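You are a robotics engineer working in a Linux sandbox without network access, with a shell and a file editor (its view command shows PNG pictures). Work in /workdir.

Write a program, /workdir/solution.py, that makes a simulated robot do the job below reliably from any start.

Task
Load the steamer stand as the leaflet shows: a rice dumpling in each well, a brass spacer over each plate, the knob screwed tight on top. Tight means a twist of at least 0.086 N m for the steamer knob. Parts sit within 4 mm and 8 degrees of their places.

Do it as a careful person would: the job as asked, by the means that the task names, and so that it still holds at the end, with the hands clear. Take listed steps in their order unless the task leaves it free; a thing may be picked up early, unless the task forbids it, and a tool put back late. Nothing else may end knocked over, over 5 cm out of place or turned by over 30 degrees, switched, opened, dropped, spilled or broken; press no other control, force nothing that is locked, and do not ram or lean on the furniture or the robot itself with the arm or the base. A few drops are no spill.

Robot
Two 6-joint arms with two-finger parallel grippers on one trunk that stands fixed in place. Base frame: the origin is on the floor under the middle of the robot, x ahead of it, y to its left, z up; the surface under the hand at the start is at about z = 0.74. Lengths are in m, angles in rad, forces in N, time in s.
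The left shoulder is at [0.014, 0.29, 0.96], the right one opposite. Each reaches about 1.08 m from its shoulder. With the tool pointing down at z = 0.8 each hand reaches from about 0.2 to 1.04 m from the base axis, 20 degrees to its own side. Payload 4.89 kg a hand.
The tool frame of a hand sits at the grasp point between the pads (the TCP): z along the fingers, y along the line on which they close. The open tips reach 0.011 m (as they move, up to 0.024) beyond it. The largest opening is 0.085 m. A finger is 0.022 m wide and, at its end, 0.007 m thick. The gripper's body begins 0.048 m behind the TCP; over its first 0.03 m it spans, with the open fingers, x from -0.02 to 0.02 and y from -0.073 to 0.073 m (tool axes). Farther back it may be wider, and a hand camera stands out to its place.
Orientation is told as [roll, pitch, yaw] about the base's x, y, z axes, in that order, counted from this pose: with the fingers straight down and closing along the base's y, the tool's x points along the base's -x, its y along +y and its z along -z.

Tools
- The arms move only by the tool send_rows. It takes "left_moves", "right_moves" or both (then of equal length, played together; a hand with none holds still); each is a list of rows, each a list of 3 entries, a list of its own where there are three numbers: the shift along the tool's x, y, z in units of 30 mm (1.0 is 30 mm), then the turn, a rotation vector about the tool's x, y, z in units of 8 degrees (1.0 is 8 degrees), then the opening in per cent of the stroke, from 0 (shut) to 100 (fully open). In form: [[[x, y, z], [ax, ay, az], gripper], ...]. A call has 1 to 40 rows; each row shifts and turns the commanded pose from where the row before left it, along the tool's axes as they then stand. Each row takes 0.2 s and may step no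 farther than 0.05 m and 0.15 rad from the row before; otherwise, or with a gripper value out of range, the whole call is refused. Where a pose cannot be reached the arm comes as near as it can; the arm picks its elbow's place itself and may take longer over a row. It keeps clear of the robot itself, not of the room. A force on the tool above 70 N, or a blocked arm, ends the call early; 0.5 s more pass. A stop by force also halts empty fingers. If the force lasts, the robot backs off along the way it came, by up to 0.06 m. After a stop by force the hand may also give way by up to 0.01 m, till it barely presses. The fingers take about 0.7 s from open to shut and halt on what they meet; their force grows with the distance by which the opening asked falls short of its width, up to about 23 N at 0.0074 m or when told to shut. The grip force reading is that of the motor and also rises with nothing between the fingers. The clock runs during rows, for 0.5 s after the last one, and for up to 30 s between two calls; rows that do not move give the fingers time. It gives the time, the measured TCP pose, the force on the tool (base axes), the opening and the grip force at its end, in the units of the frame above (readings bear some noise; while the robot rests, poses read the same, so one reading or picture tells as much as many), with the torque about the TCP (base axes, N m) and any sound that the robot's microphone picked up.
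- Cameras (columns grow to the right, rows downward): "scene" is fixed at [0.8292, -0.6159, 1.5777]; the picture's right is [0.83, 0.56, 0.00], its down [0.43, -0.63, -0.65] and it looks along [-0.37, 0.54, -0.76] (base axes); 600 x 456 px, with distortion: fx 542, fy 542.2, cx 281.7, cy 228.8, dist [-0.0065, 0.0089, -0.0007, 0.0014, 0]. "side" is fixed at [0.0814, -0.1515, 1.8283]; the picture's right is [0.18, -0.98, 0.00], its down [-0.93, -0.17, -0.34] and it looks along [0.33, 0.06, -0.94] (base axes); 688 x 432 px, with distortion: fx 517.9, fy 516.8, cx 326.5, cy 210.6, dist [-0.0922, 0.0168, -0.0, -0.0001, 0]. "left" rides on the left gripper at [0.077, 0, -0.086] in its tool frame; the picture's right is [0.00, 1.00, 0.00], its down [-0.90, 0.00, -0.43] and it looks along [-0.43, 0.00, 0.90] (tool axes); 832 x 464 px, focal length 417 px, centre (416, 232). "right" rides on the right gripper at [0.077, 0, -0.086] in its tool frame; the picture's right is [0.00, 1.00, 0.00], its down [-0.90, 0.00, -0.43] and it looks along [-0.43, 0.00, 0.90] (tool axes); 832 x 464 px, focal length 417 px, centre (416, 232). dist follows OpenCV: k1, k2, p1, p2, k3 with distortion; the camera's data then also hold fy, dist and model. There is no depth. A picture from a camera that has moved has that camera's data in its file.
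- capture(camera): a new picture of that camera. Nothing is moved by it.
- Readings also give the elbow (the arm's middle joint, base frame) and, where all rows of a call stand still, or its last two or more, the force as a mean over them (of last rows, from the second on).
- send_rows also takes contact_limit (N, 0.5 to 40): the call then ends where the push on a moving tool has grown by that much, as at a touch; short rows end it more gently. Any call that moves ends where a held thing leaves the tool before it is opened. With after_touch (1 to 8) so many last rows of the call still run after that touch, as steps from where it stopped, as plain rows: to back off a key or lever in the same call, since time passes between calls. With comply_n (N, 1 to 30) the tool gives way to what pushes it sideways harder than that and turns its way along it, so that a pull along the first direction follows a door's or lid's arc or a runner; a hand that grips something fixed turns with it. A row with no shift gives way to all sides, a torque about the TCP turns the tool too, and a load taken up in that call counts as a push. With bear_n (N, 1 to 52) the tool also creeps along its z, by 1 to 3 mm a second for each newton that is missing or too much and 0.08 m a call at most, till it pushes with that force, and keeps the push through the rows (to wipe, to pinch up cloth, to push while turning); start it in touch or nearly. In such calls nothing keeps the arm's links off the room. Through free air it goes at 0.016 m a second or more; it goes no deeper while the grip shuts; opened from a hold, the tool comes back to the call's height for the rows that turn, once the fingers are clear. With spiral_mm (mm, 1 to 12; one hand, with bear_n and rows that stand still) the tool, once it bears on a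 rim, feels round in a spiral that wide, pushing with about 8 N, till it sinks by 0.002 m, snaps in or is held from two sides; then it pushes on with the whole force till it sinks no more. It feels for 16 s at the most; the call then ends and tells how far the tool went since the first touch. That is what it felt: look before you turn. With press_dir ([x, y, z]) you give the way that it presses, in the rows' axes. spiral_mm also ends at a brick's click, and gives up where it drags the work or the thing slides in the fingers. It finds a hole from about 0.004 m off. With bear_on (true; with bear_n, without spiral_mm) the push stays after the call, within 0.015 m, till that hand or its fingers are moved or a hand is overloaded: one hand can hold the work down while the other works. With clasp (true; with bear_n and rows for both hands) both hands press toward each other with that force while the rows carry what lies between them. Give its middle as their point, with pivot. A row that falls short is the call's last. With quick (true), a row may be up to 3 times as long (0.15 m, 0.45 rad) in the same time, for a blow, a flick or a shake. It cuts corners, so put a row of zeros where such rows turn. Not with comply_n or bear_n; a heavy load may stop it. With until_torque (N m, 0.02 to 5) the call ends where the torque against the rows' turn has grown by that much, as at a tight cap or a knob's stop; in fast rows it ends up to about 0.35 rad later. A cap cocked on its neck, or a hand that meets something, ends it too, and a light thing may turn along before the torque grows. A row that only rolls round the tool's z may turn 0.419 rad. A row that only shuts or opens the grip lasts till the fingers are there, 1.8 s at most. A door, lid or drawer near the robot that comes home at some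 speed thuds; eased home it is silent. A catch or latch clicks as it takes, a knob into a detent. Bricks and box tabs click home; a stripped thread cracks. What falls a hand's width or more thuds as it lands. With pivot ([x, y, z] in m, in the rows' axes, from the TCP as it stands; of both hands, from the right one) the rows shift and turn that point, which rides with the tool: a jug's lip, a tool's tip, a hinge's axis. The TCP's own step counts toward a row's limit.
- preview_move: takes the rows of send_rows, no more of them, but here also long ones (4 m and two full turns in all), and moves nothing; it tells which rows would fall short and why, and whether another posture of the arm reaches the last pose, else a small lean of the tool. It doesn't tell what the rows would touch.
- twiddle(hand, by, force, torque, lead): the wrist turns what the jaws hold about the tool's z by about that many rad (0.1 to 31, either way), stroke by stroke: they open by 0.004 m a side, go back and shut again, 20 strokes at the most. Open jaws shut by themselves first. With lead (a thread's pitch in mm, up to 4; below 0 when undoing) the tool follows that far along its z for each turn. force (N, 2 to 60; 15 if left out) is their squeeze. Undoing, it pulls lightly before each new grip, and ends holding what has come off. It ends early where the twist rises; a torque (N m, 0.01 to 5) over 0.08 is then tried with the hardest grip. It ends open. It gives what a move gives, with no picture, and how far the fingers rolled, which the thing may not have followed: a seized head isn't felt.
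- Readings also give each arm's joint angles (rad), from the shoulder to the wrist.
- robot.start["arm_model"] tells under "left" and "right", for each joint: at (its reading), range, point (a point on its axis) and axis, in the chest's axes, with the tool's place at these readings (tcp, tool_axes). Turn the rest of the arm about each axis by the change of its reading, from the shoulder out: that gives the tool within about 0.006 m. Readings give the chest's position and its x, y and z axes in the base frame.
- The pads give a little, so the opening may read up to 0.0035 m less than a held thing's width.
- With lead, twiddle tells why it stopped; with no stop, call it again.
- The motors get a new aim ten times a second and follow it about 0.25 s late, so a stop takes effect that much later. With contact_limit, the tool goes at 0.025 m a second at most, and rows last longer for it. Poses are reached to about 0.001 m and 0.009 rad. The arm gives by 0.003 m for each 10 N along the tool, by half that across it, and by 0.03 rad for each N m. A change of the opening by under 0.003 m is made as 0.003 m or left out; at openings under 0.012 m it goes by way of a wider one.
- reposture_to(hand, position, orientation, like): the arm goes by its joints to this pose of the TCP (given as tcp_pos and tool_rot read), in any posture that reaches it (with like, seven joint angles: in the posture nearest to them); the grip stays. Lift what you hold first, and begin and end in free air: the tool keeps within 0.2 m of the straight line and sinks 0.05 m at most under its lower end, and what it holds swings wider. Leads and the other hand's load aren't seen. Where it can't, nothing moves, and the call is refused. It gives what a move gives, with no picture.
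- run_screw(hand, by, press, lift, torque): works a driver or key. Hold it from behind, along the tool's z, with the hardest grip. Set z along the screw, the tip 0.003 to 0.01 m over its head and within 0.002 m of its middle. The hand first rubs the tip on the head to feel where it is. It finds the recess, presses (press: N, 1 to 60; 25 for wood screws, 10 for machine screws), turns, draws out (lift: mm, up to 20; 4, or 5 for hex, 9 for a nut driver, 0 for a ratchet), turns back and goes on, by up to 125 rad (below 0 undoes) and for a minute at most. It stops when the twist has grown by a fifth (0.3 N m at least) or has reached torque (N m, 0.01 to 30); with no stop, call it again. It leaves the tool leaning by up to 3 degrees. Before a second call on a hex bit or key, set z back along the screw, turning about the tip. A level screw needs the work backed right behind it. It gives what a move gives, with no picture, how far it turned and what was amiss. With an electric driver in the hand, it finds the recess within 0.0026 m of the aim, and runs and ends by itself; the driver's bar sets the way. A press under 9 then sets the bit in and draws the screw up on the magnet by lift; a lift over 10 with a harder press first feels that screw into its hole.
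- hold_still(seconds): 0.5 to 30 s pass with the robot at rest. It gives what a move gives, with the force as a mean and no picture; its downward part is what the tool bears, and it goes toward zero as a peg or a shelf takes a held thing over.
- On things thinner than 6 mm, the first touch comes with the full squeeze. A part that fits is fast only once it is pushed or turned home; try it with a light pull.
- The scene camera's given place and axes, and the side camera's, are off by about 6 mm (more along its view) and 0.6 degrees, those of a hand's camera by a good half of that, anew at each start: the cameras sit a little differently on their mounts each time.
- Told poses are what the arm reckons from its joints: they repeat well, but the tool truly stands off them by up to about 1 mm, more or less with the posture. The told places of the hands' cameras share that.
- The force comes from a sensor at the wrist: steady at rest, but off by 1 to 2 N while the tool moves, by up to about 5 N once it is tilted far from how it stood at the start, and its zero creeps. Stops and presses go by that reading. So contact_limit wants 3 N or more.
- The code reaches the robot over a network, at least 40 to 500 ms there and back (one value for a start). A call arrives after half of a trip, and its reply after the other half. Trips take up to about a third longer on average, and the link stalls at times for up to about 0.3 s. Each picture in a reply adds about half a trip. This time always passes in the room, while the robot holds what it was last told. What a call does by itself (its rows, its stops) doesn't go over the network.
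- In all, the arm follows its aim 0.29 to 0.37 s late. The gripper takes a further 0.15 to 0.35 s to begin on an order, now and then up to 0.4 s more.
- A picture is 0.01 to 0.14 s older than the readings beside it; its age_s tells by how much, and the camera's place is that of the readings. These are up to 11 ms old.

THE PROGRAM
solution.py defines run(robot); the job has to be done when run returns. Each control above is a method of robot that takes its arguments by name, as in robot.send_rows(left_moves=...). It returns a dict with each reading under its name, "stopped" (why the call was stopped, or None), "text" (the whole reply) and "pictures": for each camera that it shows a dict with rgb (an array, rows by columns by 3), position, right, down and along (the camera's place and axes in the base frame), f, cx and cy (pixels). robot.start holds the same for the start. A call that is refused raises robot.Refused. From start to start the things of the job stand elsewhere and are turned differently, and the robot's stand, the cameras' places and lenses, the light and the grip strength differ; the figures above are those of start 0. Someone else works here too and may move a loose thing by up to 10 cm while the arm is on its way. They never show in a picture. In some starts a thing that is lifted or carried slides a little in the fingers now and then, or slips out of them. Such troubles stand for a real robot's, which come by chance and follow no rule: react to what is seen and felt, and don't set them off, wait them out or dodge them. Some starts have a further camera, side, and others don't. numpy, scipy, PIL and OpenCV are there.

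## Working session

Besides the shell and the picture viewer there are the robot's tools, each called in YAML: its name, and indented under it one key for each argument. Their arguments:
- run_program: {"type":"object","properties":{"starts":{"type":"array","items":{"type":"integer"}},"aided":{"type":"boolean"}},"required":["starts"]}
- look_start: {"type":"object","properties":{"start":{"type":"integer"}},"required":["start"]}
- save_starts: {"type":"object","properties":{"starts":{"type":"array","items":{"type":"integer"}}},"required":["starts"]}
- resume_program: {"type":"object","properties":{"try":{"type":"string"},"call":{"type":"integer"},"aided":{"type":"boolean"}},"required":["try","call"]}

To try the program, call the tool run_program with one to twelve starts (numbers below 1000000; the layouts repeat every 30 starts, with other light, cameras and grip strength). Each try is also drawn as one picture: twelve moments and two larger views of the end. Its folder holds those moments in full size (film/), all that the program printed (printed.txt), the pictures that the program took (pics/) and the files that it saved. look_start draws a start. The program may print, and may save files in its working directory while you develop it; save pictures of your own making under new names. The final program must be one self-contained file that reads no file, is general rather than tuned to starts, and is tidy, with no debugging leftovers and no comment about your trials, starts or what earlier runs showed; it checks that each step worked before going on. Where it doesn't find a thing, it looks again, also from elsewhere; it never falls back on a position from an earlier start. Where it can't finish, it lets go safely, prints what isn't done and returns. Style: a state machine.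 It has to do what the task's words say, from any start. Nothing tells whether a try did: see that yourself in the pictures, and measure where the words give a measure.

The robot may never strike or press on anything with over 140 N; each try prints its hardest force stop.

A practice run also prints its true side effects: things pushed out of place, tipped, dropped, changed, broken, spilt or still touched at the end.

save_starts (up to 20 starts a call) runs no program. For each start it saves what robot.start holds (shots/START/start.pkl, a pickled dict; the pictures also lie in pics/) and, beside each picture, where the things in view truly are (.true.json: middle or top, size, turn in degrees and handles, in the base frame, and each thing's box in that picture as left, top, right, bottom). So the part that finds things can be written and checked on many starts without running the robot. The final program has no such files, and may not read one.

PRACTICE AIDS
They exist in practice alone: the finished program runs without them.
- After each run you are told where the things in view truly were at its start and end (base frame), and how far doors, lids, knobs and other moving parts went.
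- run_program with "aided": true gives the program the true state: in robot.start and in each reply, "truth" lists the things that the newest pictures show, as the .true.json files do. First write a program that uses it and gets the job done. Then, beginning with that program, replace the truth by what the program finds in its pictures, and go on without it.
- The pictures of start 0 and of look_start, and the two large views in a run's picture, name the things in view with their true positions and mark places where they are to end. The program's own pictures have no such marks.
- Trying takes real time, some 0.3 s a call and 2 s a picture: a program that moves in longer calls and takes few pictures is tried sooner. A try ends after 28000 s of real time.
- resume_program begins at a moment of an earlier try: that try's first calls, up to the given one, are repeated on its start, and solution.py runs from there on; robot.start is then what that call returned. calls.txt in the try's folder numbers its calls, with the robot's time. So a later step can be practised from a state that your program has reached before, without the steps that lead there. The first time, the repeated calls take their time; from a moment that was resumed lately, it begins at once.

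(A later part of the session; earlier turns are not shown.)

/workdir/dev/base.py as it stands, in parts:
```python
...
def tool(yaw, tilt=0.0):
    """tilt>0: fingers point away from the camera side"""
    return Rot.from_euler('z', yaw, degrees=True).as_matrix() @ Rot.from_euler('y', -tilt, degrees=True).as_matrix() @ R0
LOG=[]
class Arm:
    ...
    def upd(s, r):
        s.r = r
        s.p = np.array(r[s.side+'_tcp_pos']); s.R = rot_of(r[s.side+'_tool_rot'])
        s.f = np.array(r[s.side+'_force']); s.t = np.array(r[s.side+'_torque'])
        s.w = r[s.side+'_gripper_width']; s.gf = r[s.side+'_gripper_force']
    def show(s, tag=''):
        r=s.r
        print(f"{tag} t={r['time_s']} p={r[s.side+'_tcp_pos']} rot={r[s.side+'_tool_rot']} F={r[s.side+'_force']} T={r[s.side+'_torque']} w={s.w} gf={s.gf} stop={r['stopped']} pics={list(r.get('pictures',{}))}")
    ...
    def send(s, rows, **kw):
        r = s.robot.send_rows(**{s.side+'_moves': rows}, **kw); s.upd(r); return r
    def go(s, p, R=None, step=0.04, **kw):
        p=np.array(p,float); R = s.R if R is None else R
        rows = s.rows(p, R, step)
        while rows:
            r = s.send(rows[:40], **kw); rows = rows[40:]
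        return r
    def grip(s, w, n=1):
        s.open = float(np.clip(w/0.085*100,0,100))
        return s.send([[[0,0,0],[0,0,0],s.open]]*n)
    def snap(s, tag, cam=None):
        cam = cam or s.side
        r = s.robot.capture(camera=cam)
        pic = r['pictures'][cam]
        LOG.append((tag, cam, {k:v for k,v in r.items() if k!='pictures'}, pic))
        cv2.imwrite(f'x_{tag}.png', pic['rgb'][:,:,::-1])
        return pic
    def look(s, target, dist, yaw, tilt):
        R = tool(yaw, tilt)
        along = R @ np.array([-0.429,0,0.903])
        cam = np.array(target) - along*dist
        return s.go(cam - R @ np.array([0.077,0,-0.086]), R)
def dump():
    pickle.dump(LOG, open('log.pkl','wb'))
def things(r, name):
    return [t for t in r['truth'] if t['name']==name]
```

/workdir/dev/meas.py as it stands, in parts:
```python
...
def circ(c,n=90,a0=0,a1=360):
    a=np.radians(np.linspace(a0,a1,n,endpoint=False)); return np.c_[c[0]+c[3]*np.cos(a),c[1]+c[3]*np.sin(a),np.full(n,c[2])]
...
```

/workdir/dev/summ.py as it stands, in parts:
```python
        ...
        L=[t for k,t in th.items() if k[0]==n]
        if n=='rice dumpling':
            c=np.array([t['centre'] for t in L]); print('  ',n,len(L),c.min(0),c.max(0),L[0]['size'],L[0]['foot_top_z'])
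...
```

View /workdir/view/a.png

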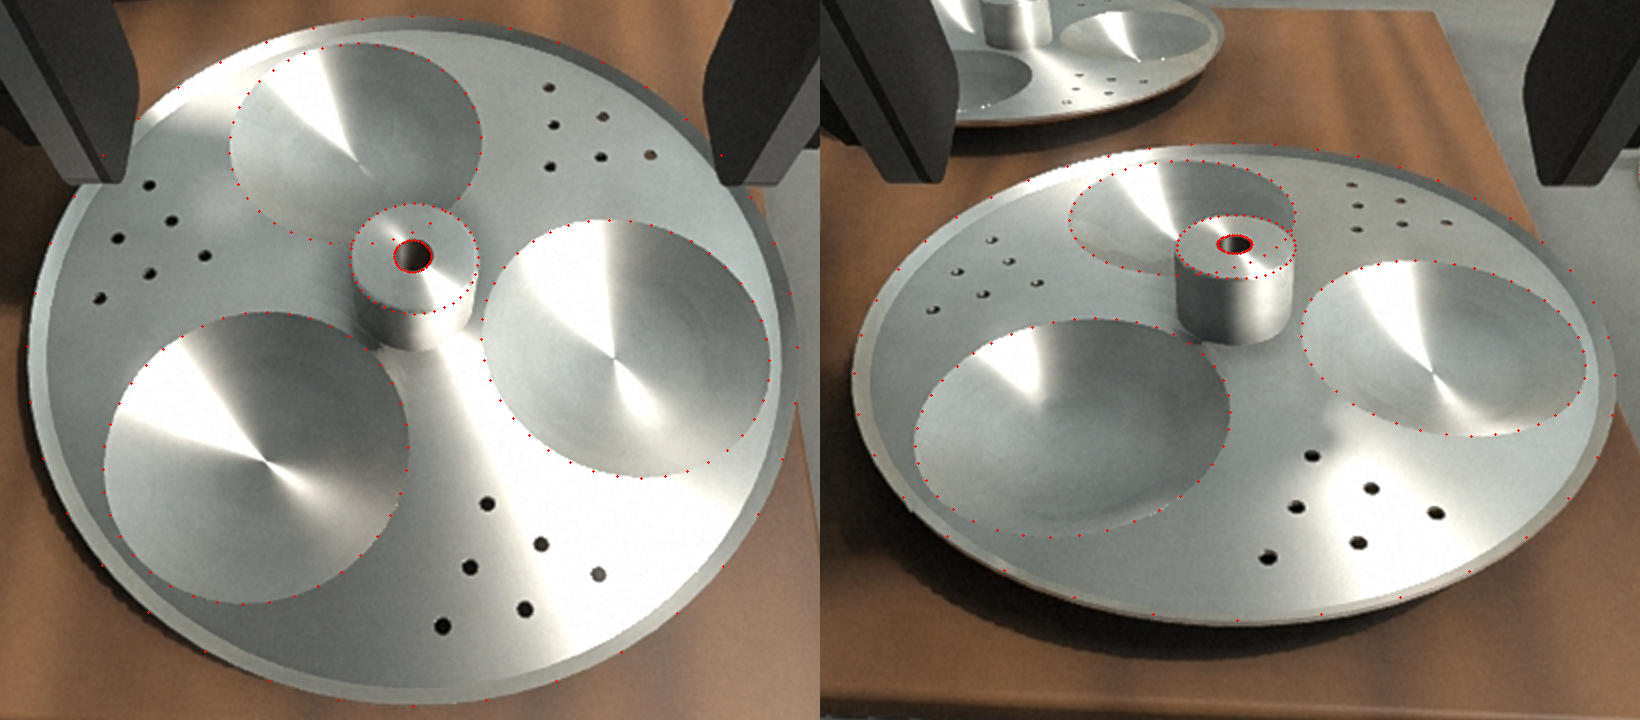

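View /workdir/view/b.png

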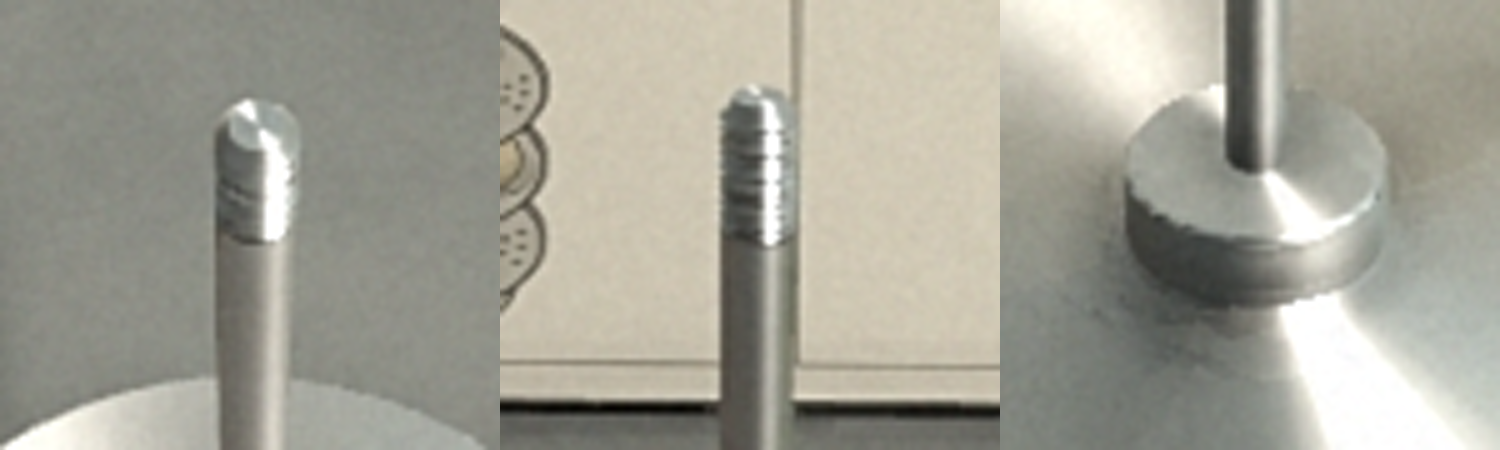

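```bash
cd /workdir; python3 - <<'E'
s=open('dev/base.py').read()
s=s.replace("LOG.append((tag, cam, {k:v for k,v in r.items() if k!='pictures'}, pic))","LOG.append((tag, cam, {k:v for k,v in s.r.items() if k not in ('pictures','text')}, pic, r.get('truth')))")
s=s.replace("        cv2.imwrite(f'x_{tag}.png', pic['rgb'][:,:,::-1])\n","")
s+='''
CN=Rot.from_matrix(np.array([[0,1,0],[-0.903,0,-0.429],[-0.429,0,0.903]]).T).as_matrix()
def campose(pic):
    C=Rot.from_matrix(np.stack([pic['right'],pic['down'],pic['along']],1)).as_matrix()
    R=C@CN.T
    return pic['position']-R@np.array([0.077,0,-0.0866]), R
np.set_printoptions(precision=2,suppress=True,linewidth=160)
'''
open('dev/base.py','w').write(s)
E
cat > dev/e2.py <<'E'
def run(robot):
    L=Arm(robot,'left'); R=Arm(robot,'right')
    L.go([0.45,0.2,1.0], tool(0,0))
    p0,Q0=campose(L.snap('m0'))
    def rep(tag):
        p,Q=campose(L.snap(tag)); print(tag,'cam',(p-p0)*1000,Rot.from_matrix(Q@Q0.T).as_rotvec()*1000,'tcp',(L.p-p0)*1000,Rot.from_matrix(L.R@Q0.T).as_rotvec()*1000)
    def rel(d,n=1,z=0): L.send([[[x/30/n for x in d],[0,0,0],100]]*n+[[[0,0,0],[0,0,0],100]]*z)
    for i in range(3):
        rel([-60,0,0],2); rep('fw'); rel([60,0,0],2); rep('bk')
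    robot.hold_still(seconds=1); rep('hold')
    for i in range(5): rel([-0.5,0,0]); rep('half')
    for i in range(3): rel([0,0,40],1); rep('dn'); rel([0,0,-40],1); rep('up')
    for i in range(3): rel([0,0.5,0]); rep('halfy')
    L.go([0.45,0.1,1.05], tool(0,0)); L.grip(0.024)
    R.go([0.45,-0.25,1.1], tool(90,0)); R.look([0.43,0.1,1.12],0.35,90,64.6); R.show('side'); R.snap('g24'); L.snap('g24L')
    L.grip(0.085); R.snap('g85')
    L.go([0.45,0.1,1.05], tool(90,0)); L.grip(0.036); R.snap('g36f'); L.snap('g36L')
    L.go([0.45,0.3,1.05], tool(0,0))
    R.go([0.45,-0.25,1.0], tool(0,0))
    ds=things(robot.start,'rice dumpling')
    for d,w in zip(ds,(0.0375,0.0365,0.0355,0.0345,0.0335,0.0325,0.031,0.028,0.0)):
        x,y,z=d['centre']; R.open=0.05/0.085*100
        R.go([x,y,0.83],tool(0,0)); R.go([x,y,0.776],tool(0,0)); R.show(f'--- {d["centre"]} w={w}')
        R.grip(w); R.show('shut')
        R.go([x,y,0.80]); R.upd(robot.hold_still(seconds=0.5)); R.show('lift'); R.snap(f'd{w}')
        print([ (t['centre'],t['tilt']) for t in LOG[-1][4] if t['name']=='rice dumpling' and np.hypot(t['centre'][0]-x,t['centre'][1]-y)<0.02])
        R.go([x,y,0.7765]); R.grip(0.046); R.go([x,y,0.83])
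    dump()
E
cat dev/base.py dev/e2.py > solution.py
```

```text
(no output)
```

run_program:
  starts: [0]
  aided: true

```text
start 0: the program ran to its end; ended at 147 s after 139 calls; force stops 0; side effects: dumpling broken; picture: runs/004_start0/film.png
truly, at the start (base frame, m): steamer stand middle [0.45, 0.025, 0.819], turned -78.0 degrees; steamer plate middle [0.38, 0.379, 0.762], turned -93.0 degrees; rice dumpling middle [0.393, -0.126, 0.761], turned -34.0 degrees; rice dumpling middle [0.423, -0.21, 0.761], turned 42.0 degrees; rice dumpling middle [0.42, -0.297, 0.761], turned 164.0 degrees; brass spacer middle [0.319, -0.126, 0.753], turned 49.0 degrees; steamer plate middle [0.372, 0.209, 0.762], turned -73.0 degrees; rice dumpling middle [0.476, -0.134, 0.761], turned 70.0 degrees; rice dumpling middle [0.513, -0.228, 0.761], turned -139.0 degrees; rice dumpling middle [0.489, -0.297, 0.761], turned 164.0 degrees; brass spacer middle [0.336, -0.209, 0.753], turned -153.0 degrees; steamer plate middle [0.538, 0.287, 0.762], turned -53.0 degrees; rice dumpling middle [0.558, -0.153, 0.761], turned 90.0 degrees; rice dumpling middle [0.581, -0.257, 0.761], turned -99.0 degrees; rice dumpling middle [0.557, -0.32, 0.761], turned 120.0 degrees; brass spacer middle [0.342, -0.249, 0.753], turned 90.0 degrees
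truly, at the end (base frame, m): steamer stand middle [0.45, 0.025, 0.819], turned -78.0 degrees; steamer plate middle [0.38, 0.379, 0.762], turned -93.0 degrees; rice dumpling middle [0.393, -0.126, 0.761], turned -34.0 degrees; rice dumpling middle [0.423, -0.21, 0.761], turned 42.0 degrees; rice dumpling middle [0.42, -0.297, 0.761], turned 165.0 degrees; brass spacer middle [0.319, -0.126, 0.753], turned 49.0 degrees; steamer plate middle [0.372, 0.209, 0.762], turned -73.0 degrees; rice dumpling middle [0.476, -0.134, 0.761], turned 71.0 degrees; rice dumpling middle [0.514, -0.228, 0.761], turned -139.0 degrees; rice dumpling middle [0.489, -0.297, 0.761], turned 165.0 degrees; brass spacer middle [0.336, -0.209, 0.753], turned -153.0 degrees; steamer plate middle [0.538, 0.287, 0.762], turned -53.0 degrees; rice dumpling middle [0.557, -0.153, 0.761], turned 90.0 degrees; rice dumpling middle [0.581, -0.257, 0.761], turned -102.0 degrees; rice dumpling middle [0.557, -0.32, 0.761], turned 119.0 degrees; brass spacer middle [0.342, -0.249, 0.753], turned 90.0 degrees
=0.0348 gf=0.6 stop=None pics=[]
[([0.475, -0.134, 0.786], 1)]
--- [0.513, -0.228, 0.761] w=0.0335 t=97.2 p=[0.5123, -0.2281, 0.7761] rot=[0.002, 0.003, 0.002] F=[0.1, 0.1, 0.2] T=[-0.01, 0.0, 0.01] w=0.0501 gf=0.1 stop=None pics=[]
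shut t=99.5 p=[0.5122, -0.2281, 0.7762] rot=[0.002, 0.003, 0.002] F=[0.1, 0.1, 0.4] T=[-0.01, 0.02, 0.01] w=0.0345 gf=1.4 stop=None pics=[]
lift t=101.6 p=[0.5131, -0.2274, 0.8] rot=[0.002, 0.0, 0.002] F=[-0.1, 0.0, -0.7] T=[0.0, -0.01, -0.01] w=0.0345 gf=0.9 stop=None pics=[]
[([0.514, -0.227, 0.785], 0)]
--- [0.489, -0.297, 0.761] w=0.0325 t=107.8 p=[0.4897, -0.2979, 0.7758] rot=[-0.007, 0.002, -0.005] F=[-0.4, -0.1, 0.2] T=[0.03, -0.07, 0.01] w=0.0501 gf=0.1 stop=None pics=[]
shut t=109.2 p=[0.4894, -0.2979, 0.7758] rot=[-0.005, 0.0, -0.005] F=[-0.7, 0.2, 0.6] T=[-0.02, -0.06, 0.0] w=0.0333 gf=1.8 stop=None pics=[]
lift t=111.3 p=[0.4889, -0.297, 0.8003] rot=[-0.005, 0.0, -0.005] F=[-0.2, 0.2, -0.8] T=[-0.03, -0.03, -0.02] w=0.0327 gf=1.8 stop=None pics=[]
[([0.489, -0.297, 0.786], 0)]
--- [0.558, -0.153, 0.761] w=0.031 t=118.1 p=[0.5588, -0.1527, 0.7768] rot=[0.0, 0.002, 0.002] F=[-0.5, 0.5, 0.1] T=[-0.06, -0.07, 0.01] w=0.0501 gf=0.1 stop=None pics=[]
shut t=119.7 p=[0.5587, -0.1528, 0.777] rot=[0.002, 0.002, 0.002] F=[-0.5, 0.4, 0.9] T=[-0.05, -0.04, 0.01] w=0.0324 gf=3.4 stop=None pics=[]
lift t=121.8 p=[0.558, -0.1534, 0.7996] rot=[0.002, 0.002, 0.002] F=[-0.5, 0.3, -0.4] T=[-0.03, -0.07, -0.02] w=0.0324 gf=2.7 stop=None pics=[]
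[([0.557, -0.153, 0.784], 0)]
--- [0.581, -0.257, 0.761] w=0.028 t=128.3 p=[0.5813, -0.2559, 0.7762] rot=[0.002, 0.002, 0.004] F=[-0.5, 0.1, 0.3] T=[-0.01, -0.07, 0.0] w=0.0501 gf=0.0 stop=None pics=[]
shut t=130.4 p=[0.5812, -0.256, 0.7764] rot=[0.002, 0.002, 0.004] F=[-0.2, 0.1, 0.3] T=[-0.01, -0.04, 0.0] w=0.0303 gf=5.9 stop=None pics=[]
lift t=132.5 p=[0.5807, -0.2572, 0.7996] rot=[0.002, 0.002, 0.004] F=[0.0, 0.1, -0.8] T=[-0.02, 0.01, -0.02] w=0.0303 gf=5.7 stop=None pics=[]
[([0.581, -0.257, 0.785], 1)]
--- [0.557, -0.32, 0.761] w=0.0 t=139.5 p=[0.5573, -0.3205, 0.7762] rot=[-0.005, -0.002, -0.005] F=[-0.4, 0.5, 0.7] T=[-0.06, -0.06, 0.0] w=0.0501 gf=0.0 stop=None pics=[]
shut t=140.9 p=[0.5569, -0.3208, 0.7767] rot=[-0.007, -0.002, -0.005] F=[-1.4, 0.1, 3.9] T=[-0.06, -0.06, 0.0] w=0.0231 gf=22.5 stop=None pics=[]
lift t=143.0 p=[0.5571, -0.3199, 0.7988] rot=[-0.005, -0.002, -0.005] F=[-0.5, 0.0, -0.4] T=[0.0, -0.08, -0.01] w=0.0156 gf=23.0 stop=None pics=[]
[([0.557, -0.32, 0.783], 1)]
```

```bash
cd /workdir; head -48 runs/004_start0/printed.txt | cut -c1-175; python3 - <<'E'
import pickle, cv2, numpy as np
L=pickle.load(open('runs/004_start0/log.pkl','rb'))
D={x[0]:x[3] for x in L}
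ims=[D[n]['rgb'][::-1,::-1,::-1] for n in ['g24','g36f','d0.0335','d0.0']]
cv2.imwrite('view/a.png',np.vstack([np.hstack(ims[:2]),np.hstack(ims[2:])]))
E
```

```text
fw cam [59.2  -0.04 -0.08] [ 1.18  2.33 -0.58] tcp [58.47 -0.34 -0.22] [ 3.21  4.32 -0.23]
bk cam [-0.59  0.07  0.41] [ 1.2  -0.11 -0.41] tcp [-1.53  0.26 -0.02] [3.21 0.32 1.78]
fw cam [60.29 -0.24  0.51] [ 1.06  2.42 -0.46] tcp [59.37 -0.34  0.18] [ 3.21  4.32 -0.23]
bk cam [-0.38 -0.54  0.42] [ 1.13 -0.22 -0.53] tcp [-1.13 -0.24 -0.32] [3.21 0.32 1.78]
fw cam [60.19 -0.26  0.21] [ 1.12  2.46 -0.8 ] tcp [59.17 -0.24 -0.12] [ 3.21  4.32 -0.23]
bk cam [-0.08 -0.16  0.52] [ 0.89 -0.22 -0.43] tcp [-1.13  0.06 -0.22] [3.21 0.32 1.78]
hold cam [ 0.1  -0.14  0.51] [ 1.1   1.12 -0.44] tcp [-1.13  0.06 -0.22] [3.21 0.32 1.78]
half cam [ 0.1  -0.14  0.51] [ 1.1   1.12 -0.44] tcp [-0.93 -0.04 -0.12] [3.21 2.32 1.77]
half cam [ 1.2  -0.35  0.51] [ 1.01  1.21 -0.51] tcp [ 0.27 -0.14 -0.02] [3.21 2.32 1.77]
half cam [ 1.1  -0.25  0.51] [ 1.01  1.12 -0.51] tcp [ 0.07 -0.14 -0.02] [3.21 2.32 1.77]
half cam [2.1  0.03 0.61] [ 0.91  1.12 -0.58] tcp [ 0.77  0.16 -0.02] [3.21 2.32 1.77]
half cam [ 2.41 -0.75  0.72] [ 1.15  1.03 -0.63] tcp [ 1.37 -0.64  0.08] [ 3.21  2.32 -0.23]
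dn cam [  2.46  -0.79 -40.12] [ 1.6   1.56 -0.32] tcp [  1.37  -0.54 -40.52] [3.2  4.32 1.77]
up cam [ 2.67 -0.67  0.28] [ 0.8   0.31 -0.45] tcp [ 1.27 -0.64 -0.12] [ 3.21  0.32 -0.22]
dn cam [  1.87  -0.03 -39.52] [ 1.08  1.52 -0.34] tcp [  0.97   0.06 -40.12] [3.21 2.32 1.77]
up cam [ 2.16 -0.44  0.57] [ 1.04  0.45 -0.36] tcp [ 1.27  0.06 -0.12] [3.21 0.32 1.78]
dn cam [  2.27  -0.52 -39.92] [ 1.43  1.52 -0.51] tcp [  1.17  -0.34 -40.42] [3.21 2.32 1.77]
up cam [ 2.16 -0.75  0.27] [ 0.8   0.45 -0.24] tcp [ 1.27 -0.44 -0.42] [3.21 0.32 1.78]
halfy cam [ 2.1  -0.73  0.11] [ 1.06  1.21 -0.25] tcp [ 1.07 -0.54 -0.42] [3.21 2.32 1.77]
halfy cam [2.52 0.97 0.13] [ 1.2   0.89 -0.41] tcp [ 1.47  1.06 -0.72] [3.21 2.32 1.77]
halfy cam [2.52 0.98 0.13] [ 1.32  0.89 -0.44] tcp [ 1.47  1.06 -0.72] [3.21 2.32 1.77]
side t=38.2 p=[0.4303, -0.1396, 1.1531] rot=[0.007, -1.131, 1.566] F=[-1.4, 1.4, -1.2] T=[0.02, -0.13, -0.24] w=0.0852 gf=0.0 stop=None pics=[]
--- [0.393, -0.126, 0.761] w=0.0375 t=56.4 p=[0.3937, -0.1259, 0.7761] rot=[0.003, -0.007, 0.002] F=[-0.2, -0.1, 0.2] T=[0.02, -0.04, 0.01] w=0.0501 gf=0.0 stop=None pics=[]
shut t=57.8 p=[0.3936, -0.126, 0.776] rot=[0.004, -0.007, -0.007] F=[-0.1, -0.2, 0.2] T=[0.03, -0.03, 0.01] w=0.0372 gf=0.0 stop=None pics=[]
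lift t=60.0 p=[0.3926, -0.1255, 0.7995] rot=[0.004, -0.007, -0.007] F=[0.4, 0.1, -0.7] T=[-0.01, 0.05, -0.01] w=0.0372 gf=0.0 stop=None pics=[]
[([0.393, -0.126, 0.761], 0)]
--- [0.423, -0.21, 0.761] w=0.0365 t=66.1 p=[0.423, -0.2103, 0.7759] rot=[-0.002, 0.002, 0.002] F=[-0.1, 0.2, 0.3] T=[-0.02, -0.02, 0.01] w=0.0501 gf=0.0 stop=None pics=[]
shut t=67.9 p=[0.4235, -0.2101, 0.7761] rot=[-0.002, 0.002, 0.002] F=[0.0, -0.4, 0.3] T=[0.05, 0.0, 0.01] w=0.036 gf=0.0 stop=None pics=[]
lift t=70.0 p=[0.4225, -0.2099, 0.7998] rot=[-0.002, 0.002, 0.002] F=[-0.1, -0.3, -0.6] T=[0.05, -0.01, -0.02] w=0.036 gf=0.0 stop=None pics=[]
[([0.423, -0.21, 0.761], 0)]
--- [0.42, -0.297, 0.761] w=0.0355 t=76.5 p=[0.4203, -0.2971, 0.7761] rot=[-0.002, 0.002, 0.002] F=[-0.2, -0.2, 0.4] T=[0.03, -0.04, 0.01] w=0.0501 gf=0.0 stop=None pics=[]
shut t=78.0 p=[0.4202, -0.2971, 0.7761] rot=[-0.002, 0.002, 0.002] F=[-0.1, -0.1, 0.2] T=[0.04, -0.02, 0.01] w=0.0357 gf=0.6 stop=None pics=[]
lift t=80.1 p=[0.4196, -0.2969, 0.7994] rot=[-0.002, 0.002, 0.002] F=[-0.2, -0.1, -1.1] T=[0.01, -0.03, 0.0] w=0.0357 gf=1.1 stop=None pics=[]
[([0.42, -0.297, 0.785], 0)]
--- [0.476, -0.134, 0.761] w=0.0345 t=87.0 p=[0.4764, -0.1349, 0.7762] rot=[-0.002, -0.004, 0.002] F=[0.1, -0.1, 0.1] T=[0.01, 0.01, 0.02] w=0.0504 gf=0.0 stop=None pics=[]
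shut t=88.5 p=[0.4764, -0.135, 0.7761] rot=[-0.002, -0.006, 0.002] F=[-0.1, 0.2, 0.5] T=[-0.03, -0.01, 0.02] w=0.0348 gf=0.6 stop=None pics=[]
lift t=90.7 p=[0.4756, -0.1338, 0.8] rot=[-0.002, -0.006, 0.002] F=[0.0, 0.1, -0.6] T=[-0.01, -0.01, -0.02] w=0.0348 gf=0.6 stop=None pics=[]
[([0.475, -0.134, 0.786], 1)]
--- [0.513, -0.228, 0.761] w=0.0335 t=97.2 p=[0.5123, -0.2281, 0.7761] rot=[0.002, 0.003, 0.002] F=[0.1, 0.1, 0.2] T=[-0.01, 0.0, 0.01] w=0.0501 gf=0.1 stop=None pics=[]
shut t=99.5 p=[0.5122, -0.2281, 0.7762] rot=[0.002, 0.003, 0.002] F=[0.1, 0.1, 0.4] T=[-0.01, 0.02, 0.01] w=0.0345 gf=1.4 stop=None pics=[]
lift t=101.6 p=[0.5131, -0.2274, 0.8] rot=[0.002, 0.0, 0.002] F=[-0.1, 0.0, -0.7] T=[0.0, -0.01, -0.01] w=0.0345 gf=0.9 stop=None pics=[]
[([0.514, -0.227, 0.785], 0)]
--- [0.489, -0.297, 0.761] w=0.0325 t=107.8 p=[0.4897, -0.2979, 0.7758] rot=[-0.007, 0.002, -0.005] F=[-0.4, -0.1, 0.2] T=[0.03, -0.07, 0.01] w=0.0501 gf=0.1 stop=None pics=[]
shut t=109.2 p=[0.4894, -0.2979, 0.7758] rot=[-0.005, 0.0, -0.005] F=[-0.7, 0.2, 0.6] T=[-0.02, -0.06, 0.0] w=0.0333 gf=1.8 stop=None pics=[]
lift t=111.3 p=[0.4889, -0.297, 0.8003] rot=[-0.005, 0.0, -0.005] F=[-0.2, 0.2, -0.8] T=[-0.03, -0.03, -0.02] w=0.0327 gf=1.8 stop=None pics=[]
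[([0.489, -0.297, 0.786], 0)]
--- [0.558, -0.153, 0.761] w=0.031 t=118.1 p=[0.5588, -0.1527, 0.7768] rot=[0.0, 0.002, 0.002] F=[-0.5, 0.5, 0.1] T=[-0.06, -0.07, 0.01] w=0.0501 gf=0.1 stop=None pics=[]
shut t=119.7 p=[0.5587, -0.1528, 0.777] rot=[0.002, 0.002, 0.002] F=[-0.5, 0.4, 0.9] T=[-0.05, -0.04, 0.01] w=0.0324 gf=3.4 stop=None pics=[]
```

View /workdir/view/a.png

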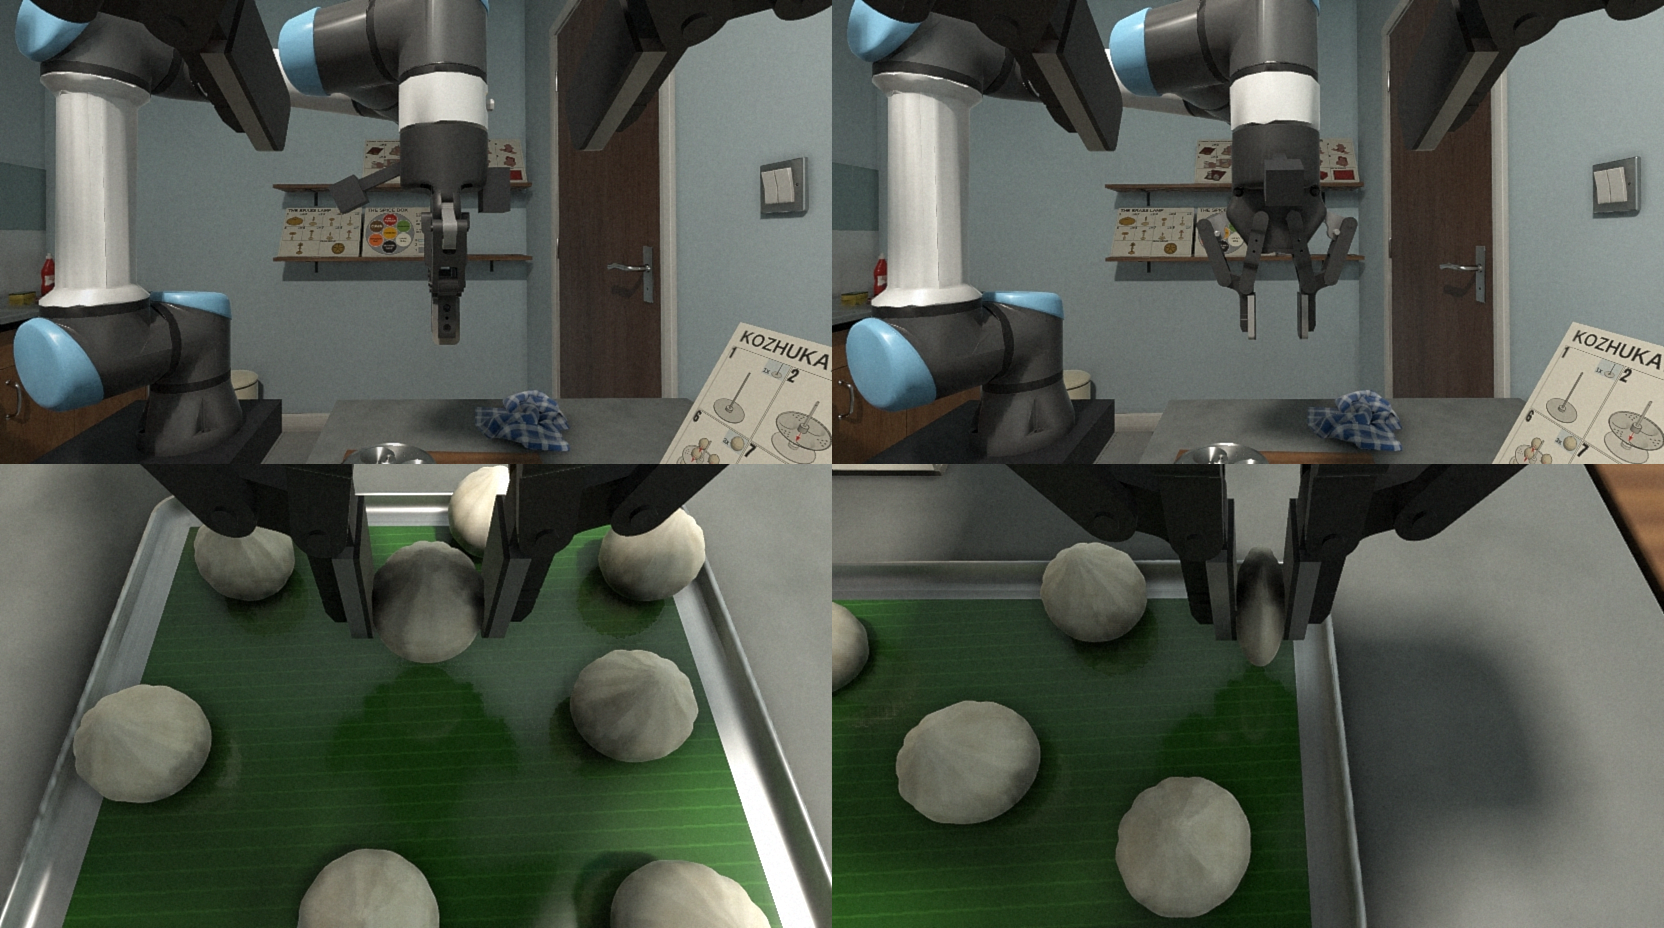

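```bash
cd /workdir; python3 - <<'E'
import pickle, cv2, numpy as np, sys
sys.path.insert(0,'dev')
from base import *
L=pickle.load(open('runs/004_start0/log.pkl','rb'))
D={x[0]:x[3] for x in L}
outs=[]
for n,l,ax in (('g24','g24L',0),('g36f','g36L',1)):
    t,R=campose(D[l]); p=D[n]; C=np.stack([p['right'],p['down'],p['along']],1)
    a=np.arange(-120,120,0.25)/1000; z=np.arange(-200,40,0.25)/1000
    A,Z=np.meshgrid(a,z); T=np.zeros(A.shape+(3,)); T[...,ax]=A; T[...,2]=Z
    q=((T@R.T+t)-p['position'])@C; u=(q[...,:2]/q[...,2:]*417+[415.5,231.5]).astype(np.float32)
    im=cv2.remap(p['rgb'][:,:,::-1].copy(),u[...,0],u[...,1],cv2.INTER_CUBIC)
    im=np.clip((im/255.)**0.6*255,0,255).astype(np.uint8)
    for x in range(-120,120,20):
        cv2.line(im,((x+120)*4,0),((x+120)*4,959),(0,255,255),1); cv2.putText(im,str(x),((x+120)*4+2,950),0,0.45,(0,255,255),1)
    for y in range(-200,40,20):
        cv2.line(im,(0,(y+200)*4),(959,(y+200)*4),(0,255,255),1); cv2.putText(im,str(y),(100,(y+200)*4-2),0,0.45,(0,255,255),1)
    outs.append(im[:,80:900])
cv2.imwrite('view/a.png',np.hstack(outs))
E
```

```text
(no output)
```

View /workdir/view/a.png

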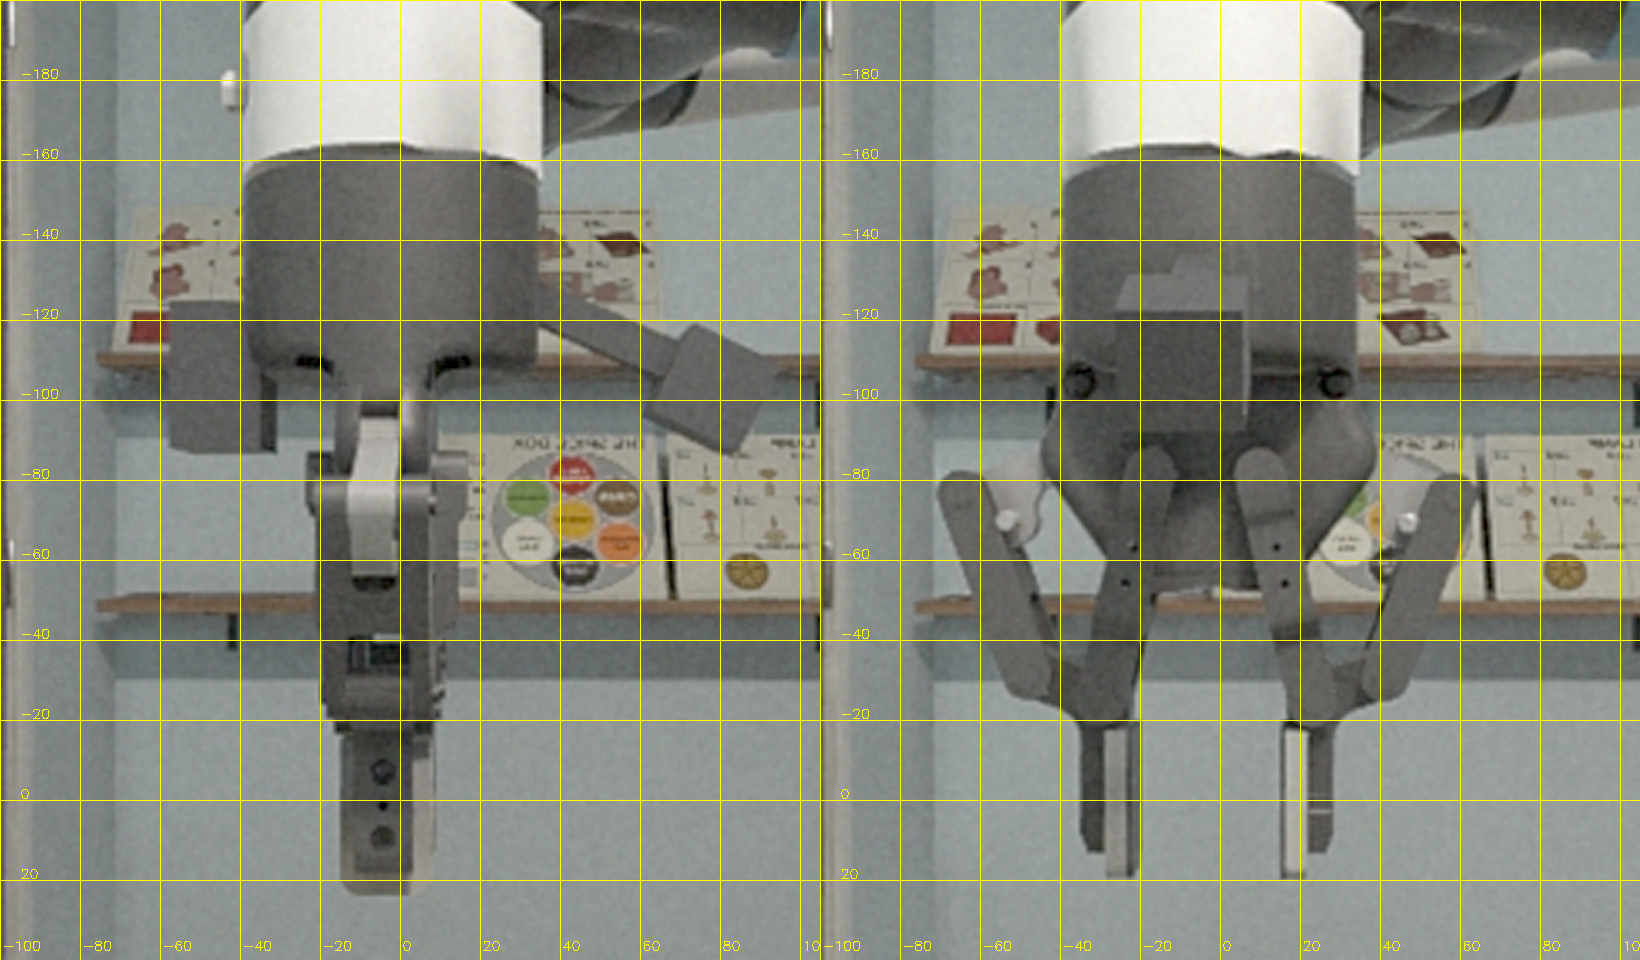

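```bash
cd /workdir; cat > dev/meas2.py <<'E'
import sys; sys.path.insert(0,'dev')
import meas
from meas import *
# right camera mount from the spacer tops
sp=np.array([[0.319,-0.126,0.762],[0.336,-0.209,0.762],[0.342,-0.249,0.762]])
obs={'tray1':[(291,167),(469,132),(552,119)],'tray2':[(291,173),(463,144),(542,133)],'tray3':[(486,131),(545,303),(579,416)],'tray4':[(477,125),(547,237),(596,328)],'tray0':[(303,375),(405,353),(453,346)],'w37':[None,(201,436),(275,422)]}
def camx(n,x):
    p=D[n]; C=Rot.from_matrix(np.stack([p['right'],p['down'],p['along']],1)).as_matrix()
    return p['position']+C@x[:3], C@Rot.from_rotvec(x[3:6]).as_matrix()
def res(x):
    o=[]
    for n,us in obs.items():
        p,C=camx(n,x)
        for P,u in zip(sp+x[6:].reshape(3,3),us):
            if u is None: continue
            q=(P-p)@C; o+=list(q[:2]/q[2]*417+[415.5,231.5]-(np.array([831,463])-u))
    return np.r_[o,x[6:]/0.002,x[:3]/0.004,x[3:6]/0.008]
r=least_squares(res,np.zeros(15),x_scale=0.001,loss='soft_l1'); print(r.x*1000,np.abs(r.fun).max())
XR=r.x[:6]
def projr(n,P):
    p,C=camx(n,XR); q=(P-p)@C; return q[...,:2]/q[...,2:]*417+[415.5,231.5]
kn={'tray1':(416,237),'tray2':(412,234),'tray3':(411,236),'tray4':(408,187),'tray0':(372,420)}
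r=least_squares(lambda P:np.concatenate([projr(n,P)-(np.array([831,463])-u) for n,u in kn.items()]),[0.28,-0.18,0.77],x_scale=.001); print(r.x,r.fun)
K=r.x
ims=[]
for n,u in list(kn.items())[:4]:
    S=5; im=cv2.resize(D[n]['rgb'][:,:,::-1].copy(),None,fx=S,fy=S,interpolation=cv2.INTER_CUBIC); im=np.clip((im/255.)**0.5*300,0,255).astype(np.uint8)
    for z,rr in ((K[2],0.016),(K[2]-0.012,0.016),(0.74,0.011)):
        for v in projr(n,circ([K[0],K[1],z,rr],32)): cv2.circle(im,tuple(np.round((v+.5)*S-.5).astype(int).tolist()),1,(0,0,255),-1)
    im=im[::-1,::-1]; ims.append(im[(u[1]-45)*S:(u[1]+65)*S,(u[0]-45)*S:(u[0]+45)*S])
cv2.imwrite('view/a.png',np.hstack(ims))
E
python3 dev/meas2.py
```

```text
[ 3.7607 -4.0362 -5.7818 -0.7338  1.2444  6.0586 -0.9385  0.1506  0.3043 -1.4895 -0.3679  0.5516 -1.5088 -0.0943  0.8062] 1.5976378092007053
[ 0.2828 -0.1836  0.7676] [ 1.1864 -0.8595  0.4365 -0.297  -0.1432 -1.998  -1.4995  1.1809 -0.7776 -1.1289]
```

View /workdir/view/a.png

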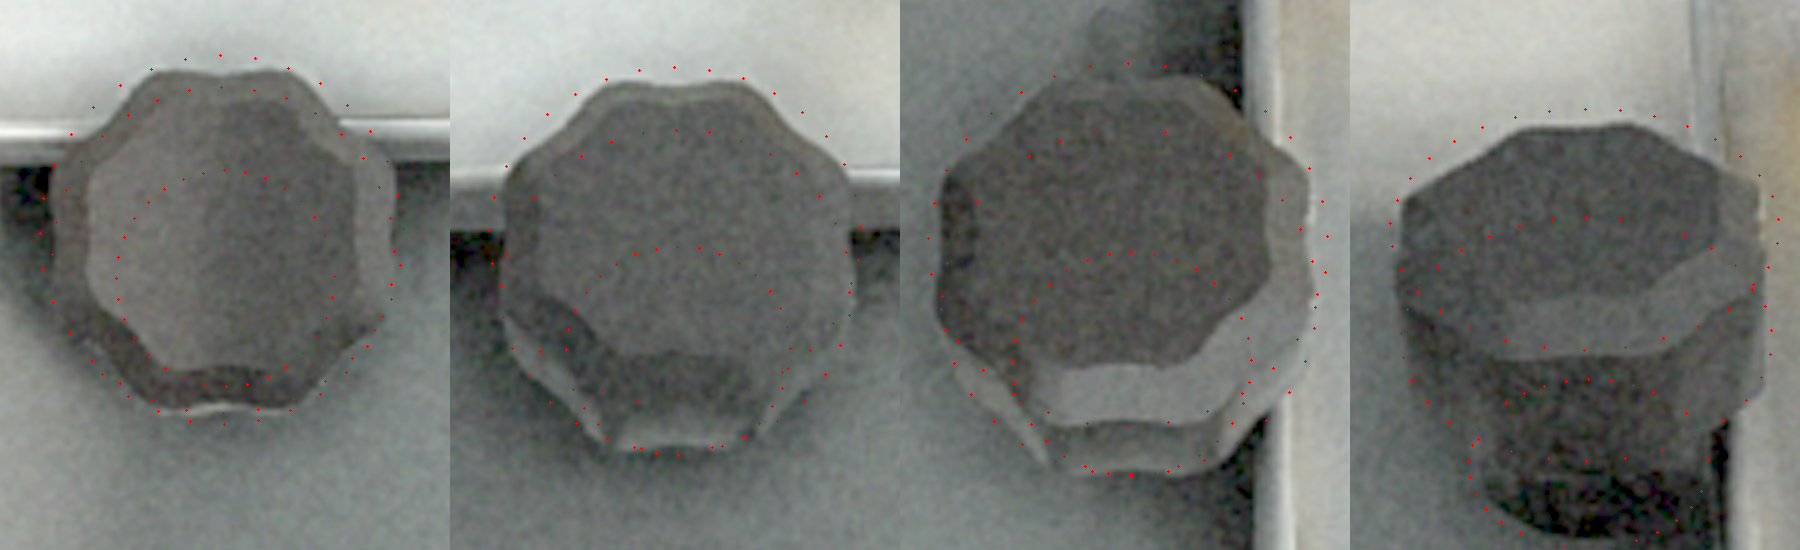

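```bash
cd /workdir; cat > dev/e3.py <<'E'
def fwd(yaw): return np.array([math.cos(math.radians(yaw)),math.sin(math.radians(yaw)),0])
Z=np.array([0,0,1.0])
def tr(robot,name,near):
    t=[t for t in LOG[-1][4] if t['name']==name and np.hypot(t['centre'][0]-near[0],t['centre'][1]-near[1])<0.07]
    return [(x['centre'],x['yaw'],x['tilt']) for x in t]
def thread(A,S,off,yaw,tilt,zb,tag):
    """off: TCP relative to the part's bottom centre"""
    Rt=tool(yaw,tilt); P=np.array([S[0],S[1],0.0])+off
    A.go(P+Z*0.93-0.04*fwd(yaw),Rt); A.snap(tag+'_a')
    A.go(P+Z*0.905,Rt); A.snap(tag+'_b'); A.show('over')
    A.go(P+Z*0.885,Rt,step=0.004,contact_limit=4); A.show('in'); A.snap(tag+'_c')
    if A.r['stopped']:
        d=list(map(float,A.R.T@-Z))
        A.send([[[0,0,0],[0,0,0],A.open]]*2,bear_n=4,spiral_mm=4,press_dir=d); A.show('spiral')
    if zb<0.88:
        A.go([*(P[:2] if not A.r['stopped'] else A.p[:2]),P[2]+zb-0.003],Rt,step=0.01,contact_limit=5); A.show('down')
    A.snap(tag+'_d'); print(tr(None,'steamer stand',S),tr(None,'steamer plate',S),tr(None,'brass spacer',S))
    A.grip(0.036); A.go(A.p-A.R[:,2]*0.07); A.snap(tag+'_e'); print(tr(None,'steamer stand',S),tr(None,'steamer plate',S),tr(None,'brass spacer',S))
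    A.go([A.p[0],A.p[1],0.98])
def run(robot):
    L=Arm(robot,'left'); R=Arm(robot,'right')
    S=things(robot.start,'steamer stand')[0]['centre']
    pl=things(robot.start,'steamer plate'); ds=things(robot.start,'rice dumpling'); sp=things(robot.start,'brass spacer')
    R.go([0.45,-0.35,1.0],tool(0,0))
    for k in range(3):
        z0=0.752+0.046*k
        p=pl[[1,0,2][k]]; x,y,_=p['centre']
        wells=216+60*k
        py=-40; gy=py+((p['yaw']+90-wells+60)%120-60)
        print('==== plate',k,gy)
        off=lambda yw: -0.005*fwd(yw)+Z*0.039
        L.open=0.042/0.085*100
        L.go([x,y,0.98],tool(gy,0)); L.snap(f'p{k}_0')
        L.go(np.array([x,y,0.748+0.05])+off(gy),tool(gy,37)); L.snap(f'p{k}_1')
        L.go(np.array([x,y,0.748])+off(gy),tool(gy,37),step=0.02); L.show('at'); L.snap(f'p{k}_2')
        L.grip(0.0); L.show('shut'); L.snap(f'p{k}_3')
        L.go(L.p+Z*0.19); L.show('lift'); L.snap(f'p{k}_4'); print(tr(None,'steamer plate',(x,y)))
        thread(L,S,off(py),py,37,z0,f'p{k}')
        L.go([0.45,0.35,1.0],tool(0,0))
        for j in range(3):
            x,y,_=ds[3*k+j]['centre']; tilt=13 if k==0 else 0
            a=wells+120*j; yw=(a-180+180-36)%360-180+36 if k==0 else (a-180+90-36)%180-90+36
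            dz=0.0355 if k==0 else 0.0345
            off=lambda yw: -0.02*math.sin(math.radians(tilt))*fwd(yw)+Z*dz
            R.open=0.048/0.085*100
            R.go([R.p[0],R.p[1],0.96]); R.go(np.array([x,y,0.96]),tool(0,tilt)) if k+j==0 else R.go(np.array([x,y,0.96]),tool(30,tilt))
            R.go(np.array([x,y,0.80])+off(0),tool(0,tilt)); R.snap(f'd{k}{j}_1')
            R.go(np.array([x,y,0.744])+off(0),tool(0,tilt),step=0.02); R.grip(0.032); R.show(f'== d{k}{j} shut')
            R.go([R.p[0],R.p[1],0.96]); W=np.array([S[0],S[1],0])+0.0425*fwd(a)
            R.go(W+off(yw)+Z*0.93,tool(yw,tilt)); R.snap(f'd{k}{j}_2')
            R.go(W+off(yw)+Z*(z0+0.02),tool(yw,tilt)); R.snap(f'd{k}{j}_3')
            R.go(W+off(yw)+Z*(z0+0.002),tool(yw,tilt),step=0.005,contact_limit=3); R.show('down')
            R.grip(0.044); R.go(R.p+Z*0.04-0.005*fwd(yw)); R.snap(f'd{k}{j}_4'); print(W*1000,tr(None,'rice dumpling',S))
        x,y,_=sp[k]['centre']; gy=[-45,90,90][k]; py=45
        off=lambda yw: -0.005*fwd(yw)+Z*0.028
        print('==== spacer',k)
        R.open=0.036/0.085*100
        R.go([R.p[0],R.p[1],0.96]); R.go([x,y,0.96],tool(40,0)); R.go(np.array([x,y,0.80])+off(0),tool(0,0)); R.snap(f's{k}_0')
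        gy=180 if k==0 else 150
        gy=[120,135,135][k]
        R.go(np.array([x,y,0.83])+off(gy),tool(gy,35))
        R.go(np.array([x,y,0.79])+off(gy),tool(gy,35)); R.snap(f's{k}_1')
        R.go(np.array([x,y,0.744])+off(gy),tool(gy,35),step=0.02,contact_limit=6); R.show('at'); R.snap(f's{k}_2')
        R.grip(0.0); R.show('shut'); R.snap(f's{k}_3')
        R.go(R.p+Z*0.19); R.snap(f's{k}_4')
        thread(R,S,off(py),py,35,z0+0.028,f's{k}')
        if k<2: R.go([0.45,-0.35,1.0],tool(0,0))
    K=np.array([0.2840,-0.1835,0.74])
    R.open=0.046/0.085*100
    R.go(K+Z*0.2,tool(90,0)); R.go(K+Z*0.09,tool(90,0)); R.snap('k_0'); R.go(K+Z*0.037,tool(90,0),step=0.02,contact_limit=6); R.show('at knob'); R.snap('k_1')
    R.grip(0); R.show('shut'); R.snap('k_2'); R.go(K+Z*0.22); R.snap('k_3')
    P=np.array([S[0],S[1],0.037])
    R.go(P+Z*0.92,tool(36,0)); R.snap('k_4'); R.go(P+Z*0.905,tool(36,0)); R.snap('k_5')
    dump()
E
cat dev/base.py dev/e3.py > solution.py
```

```text
(no output)
```

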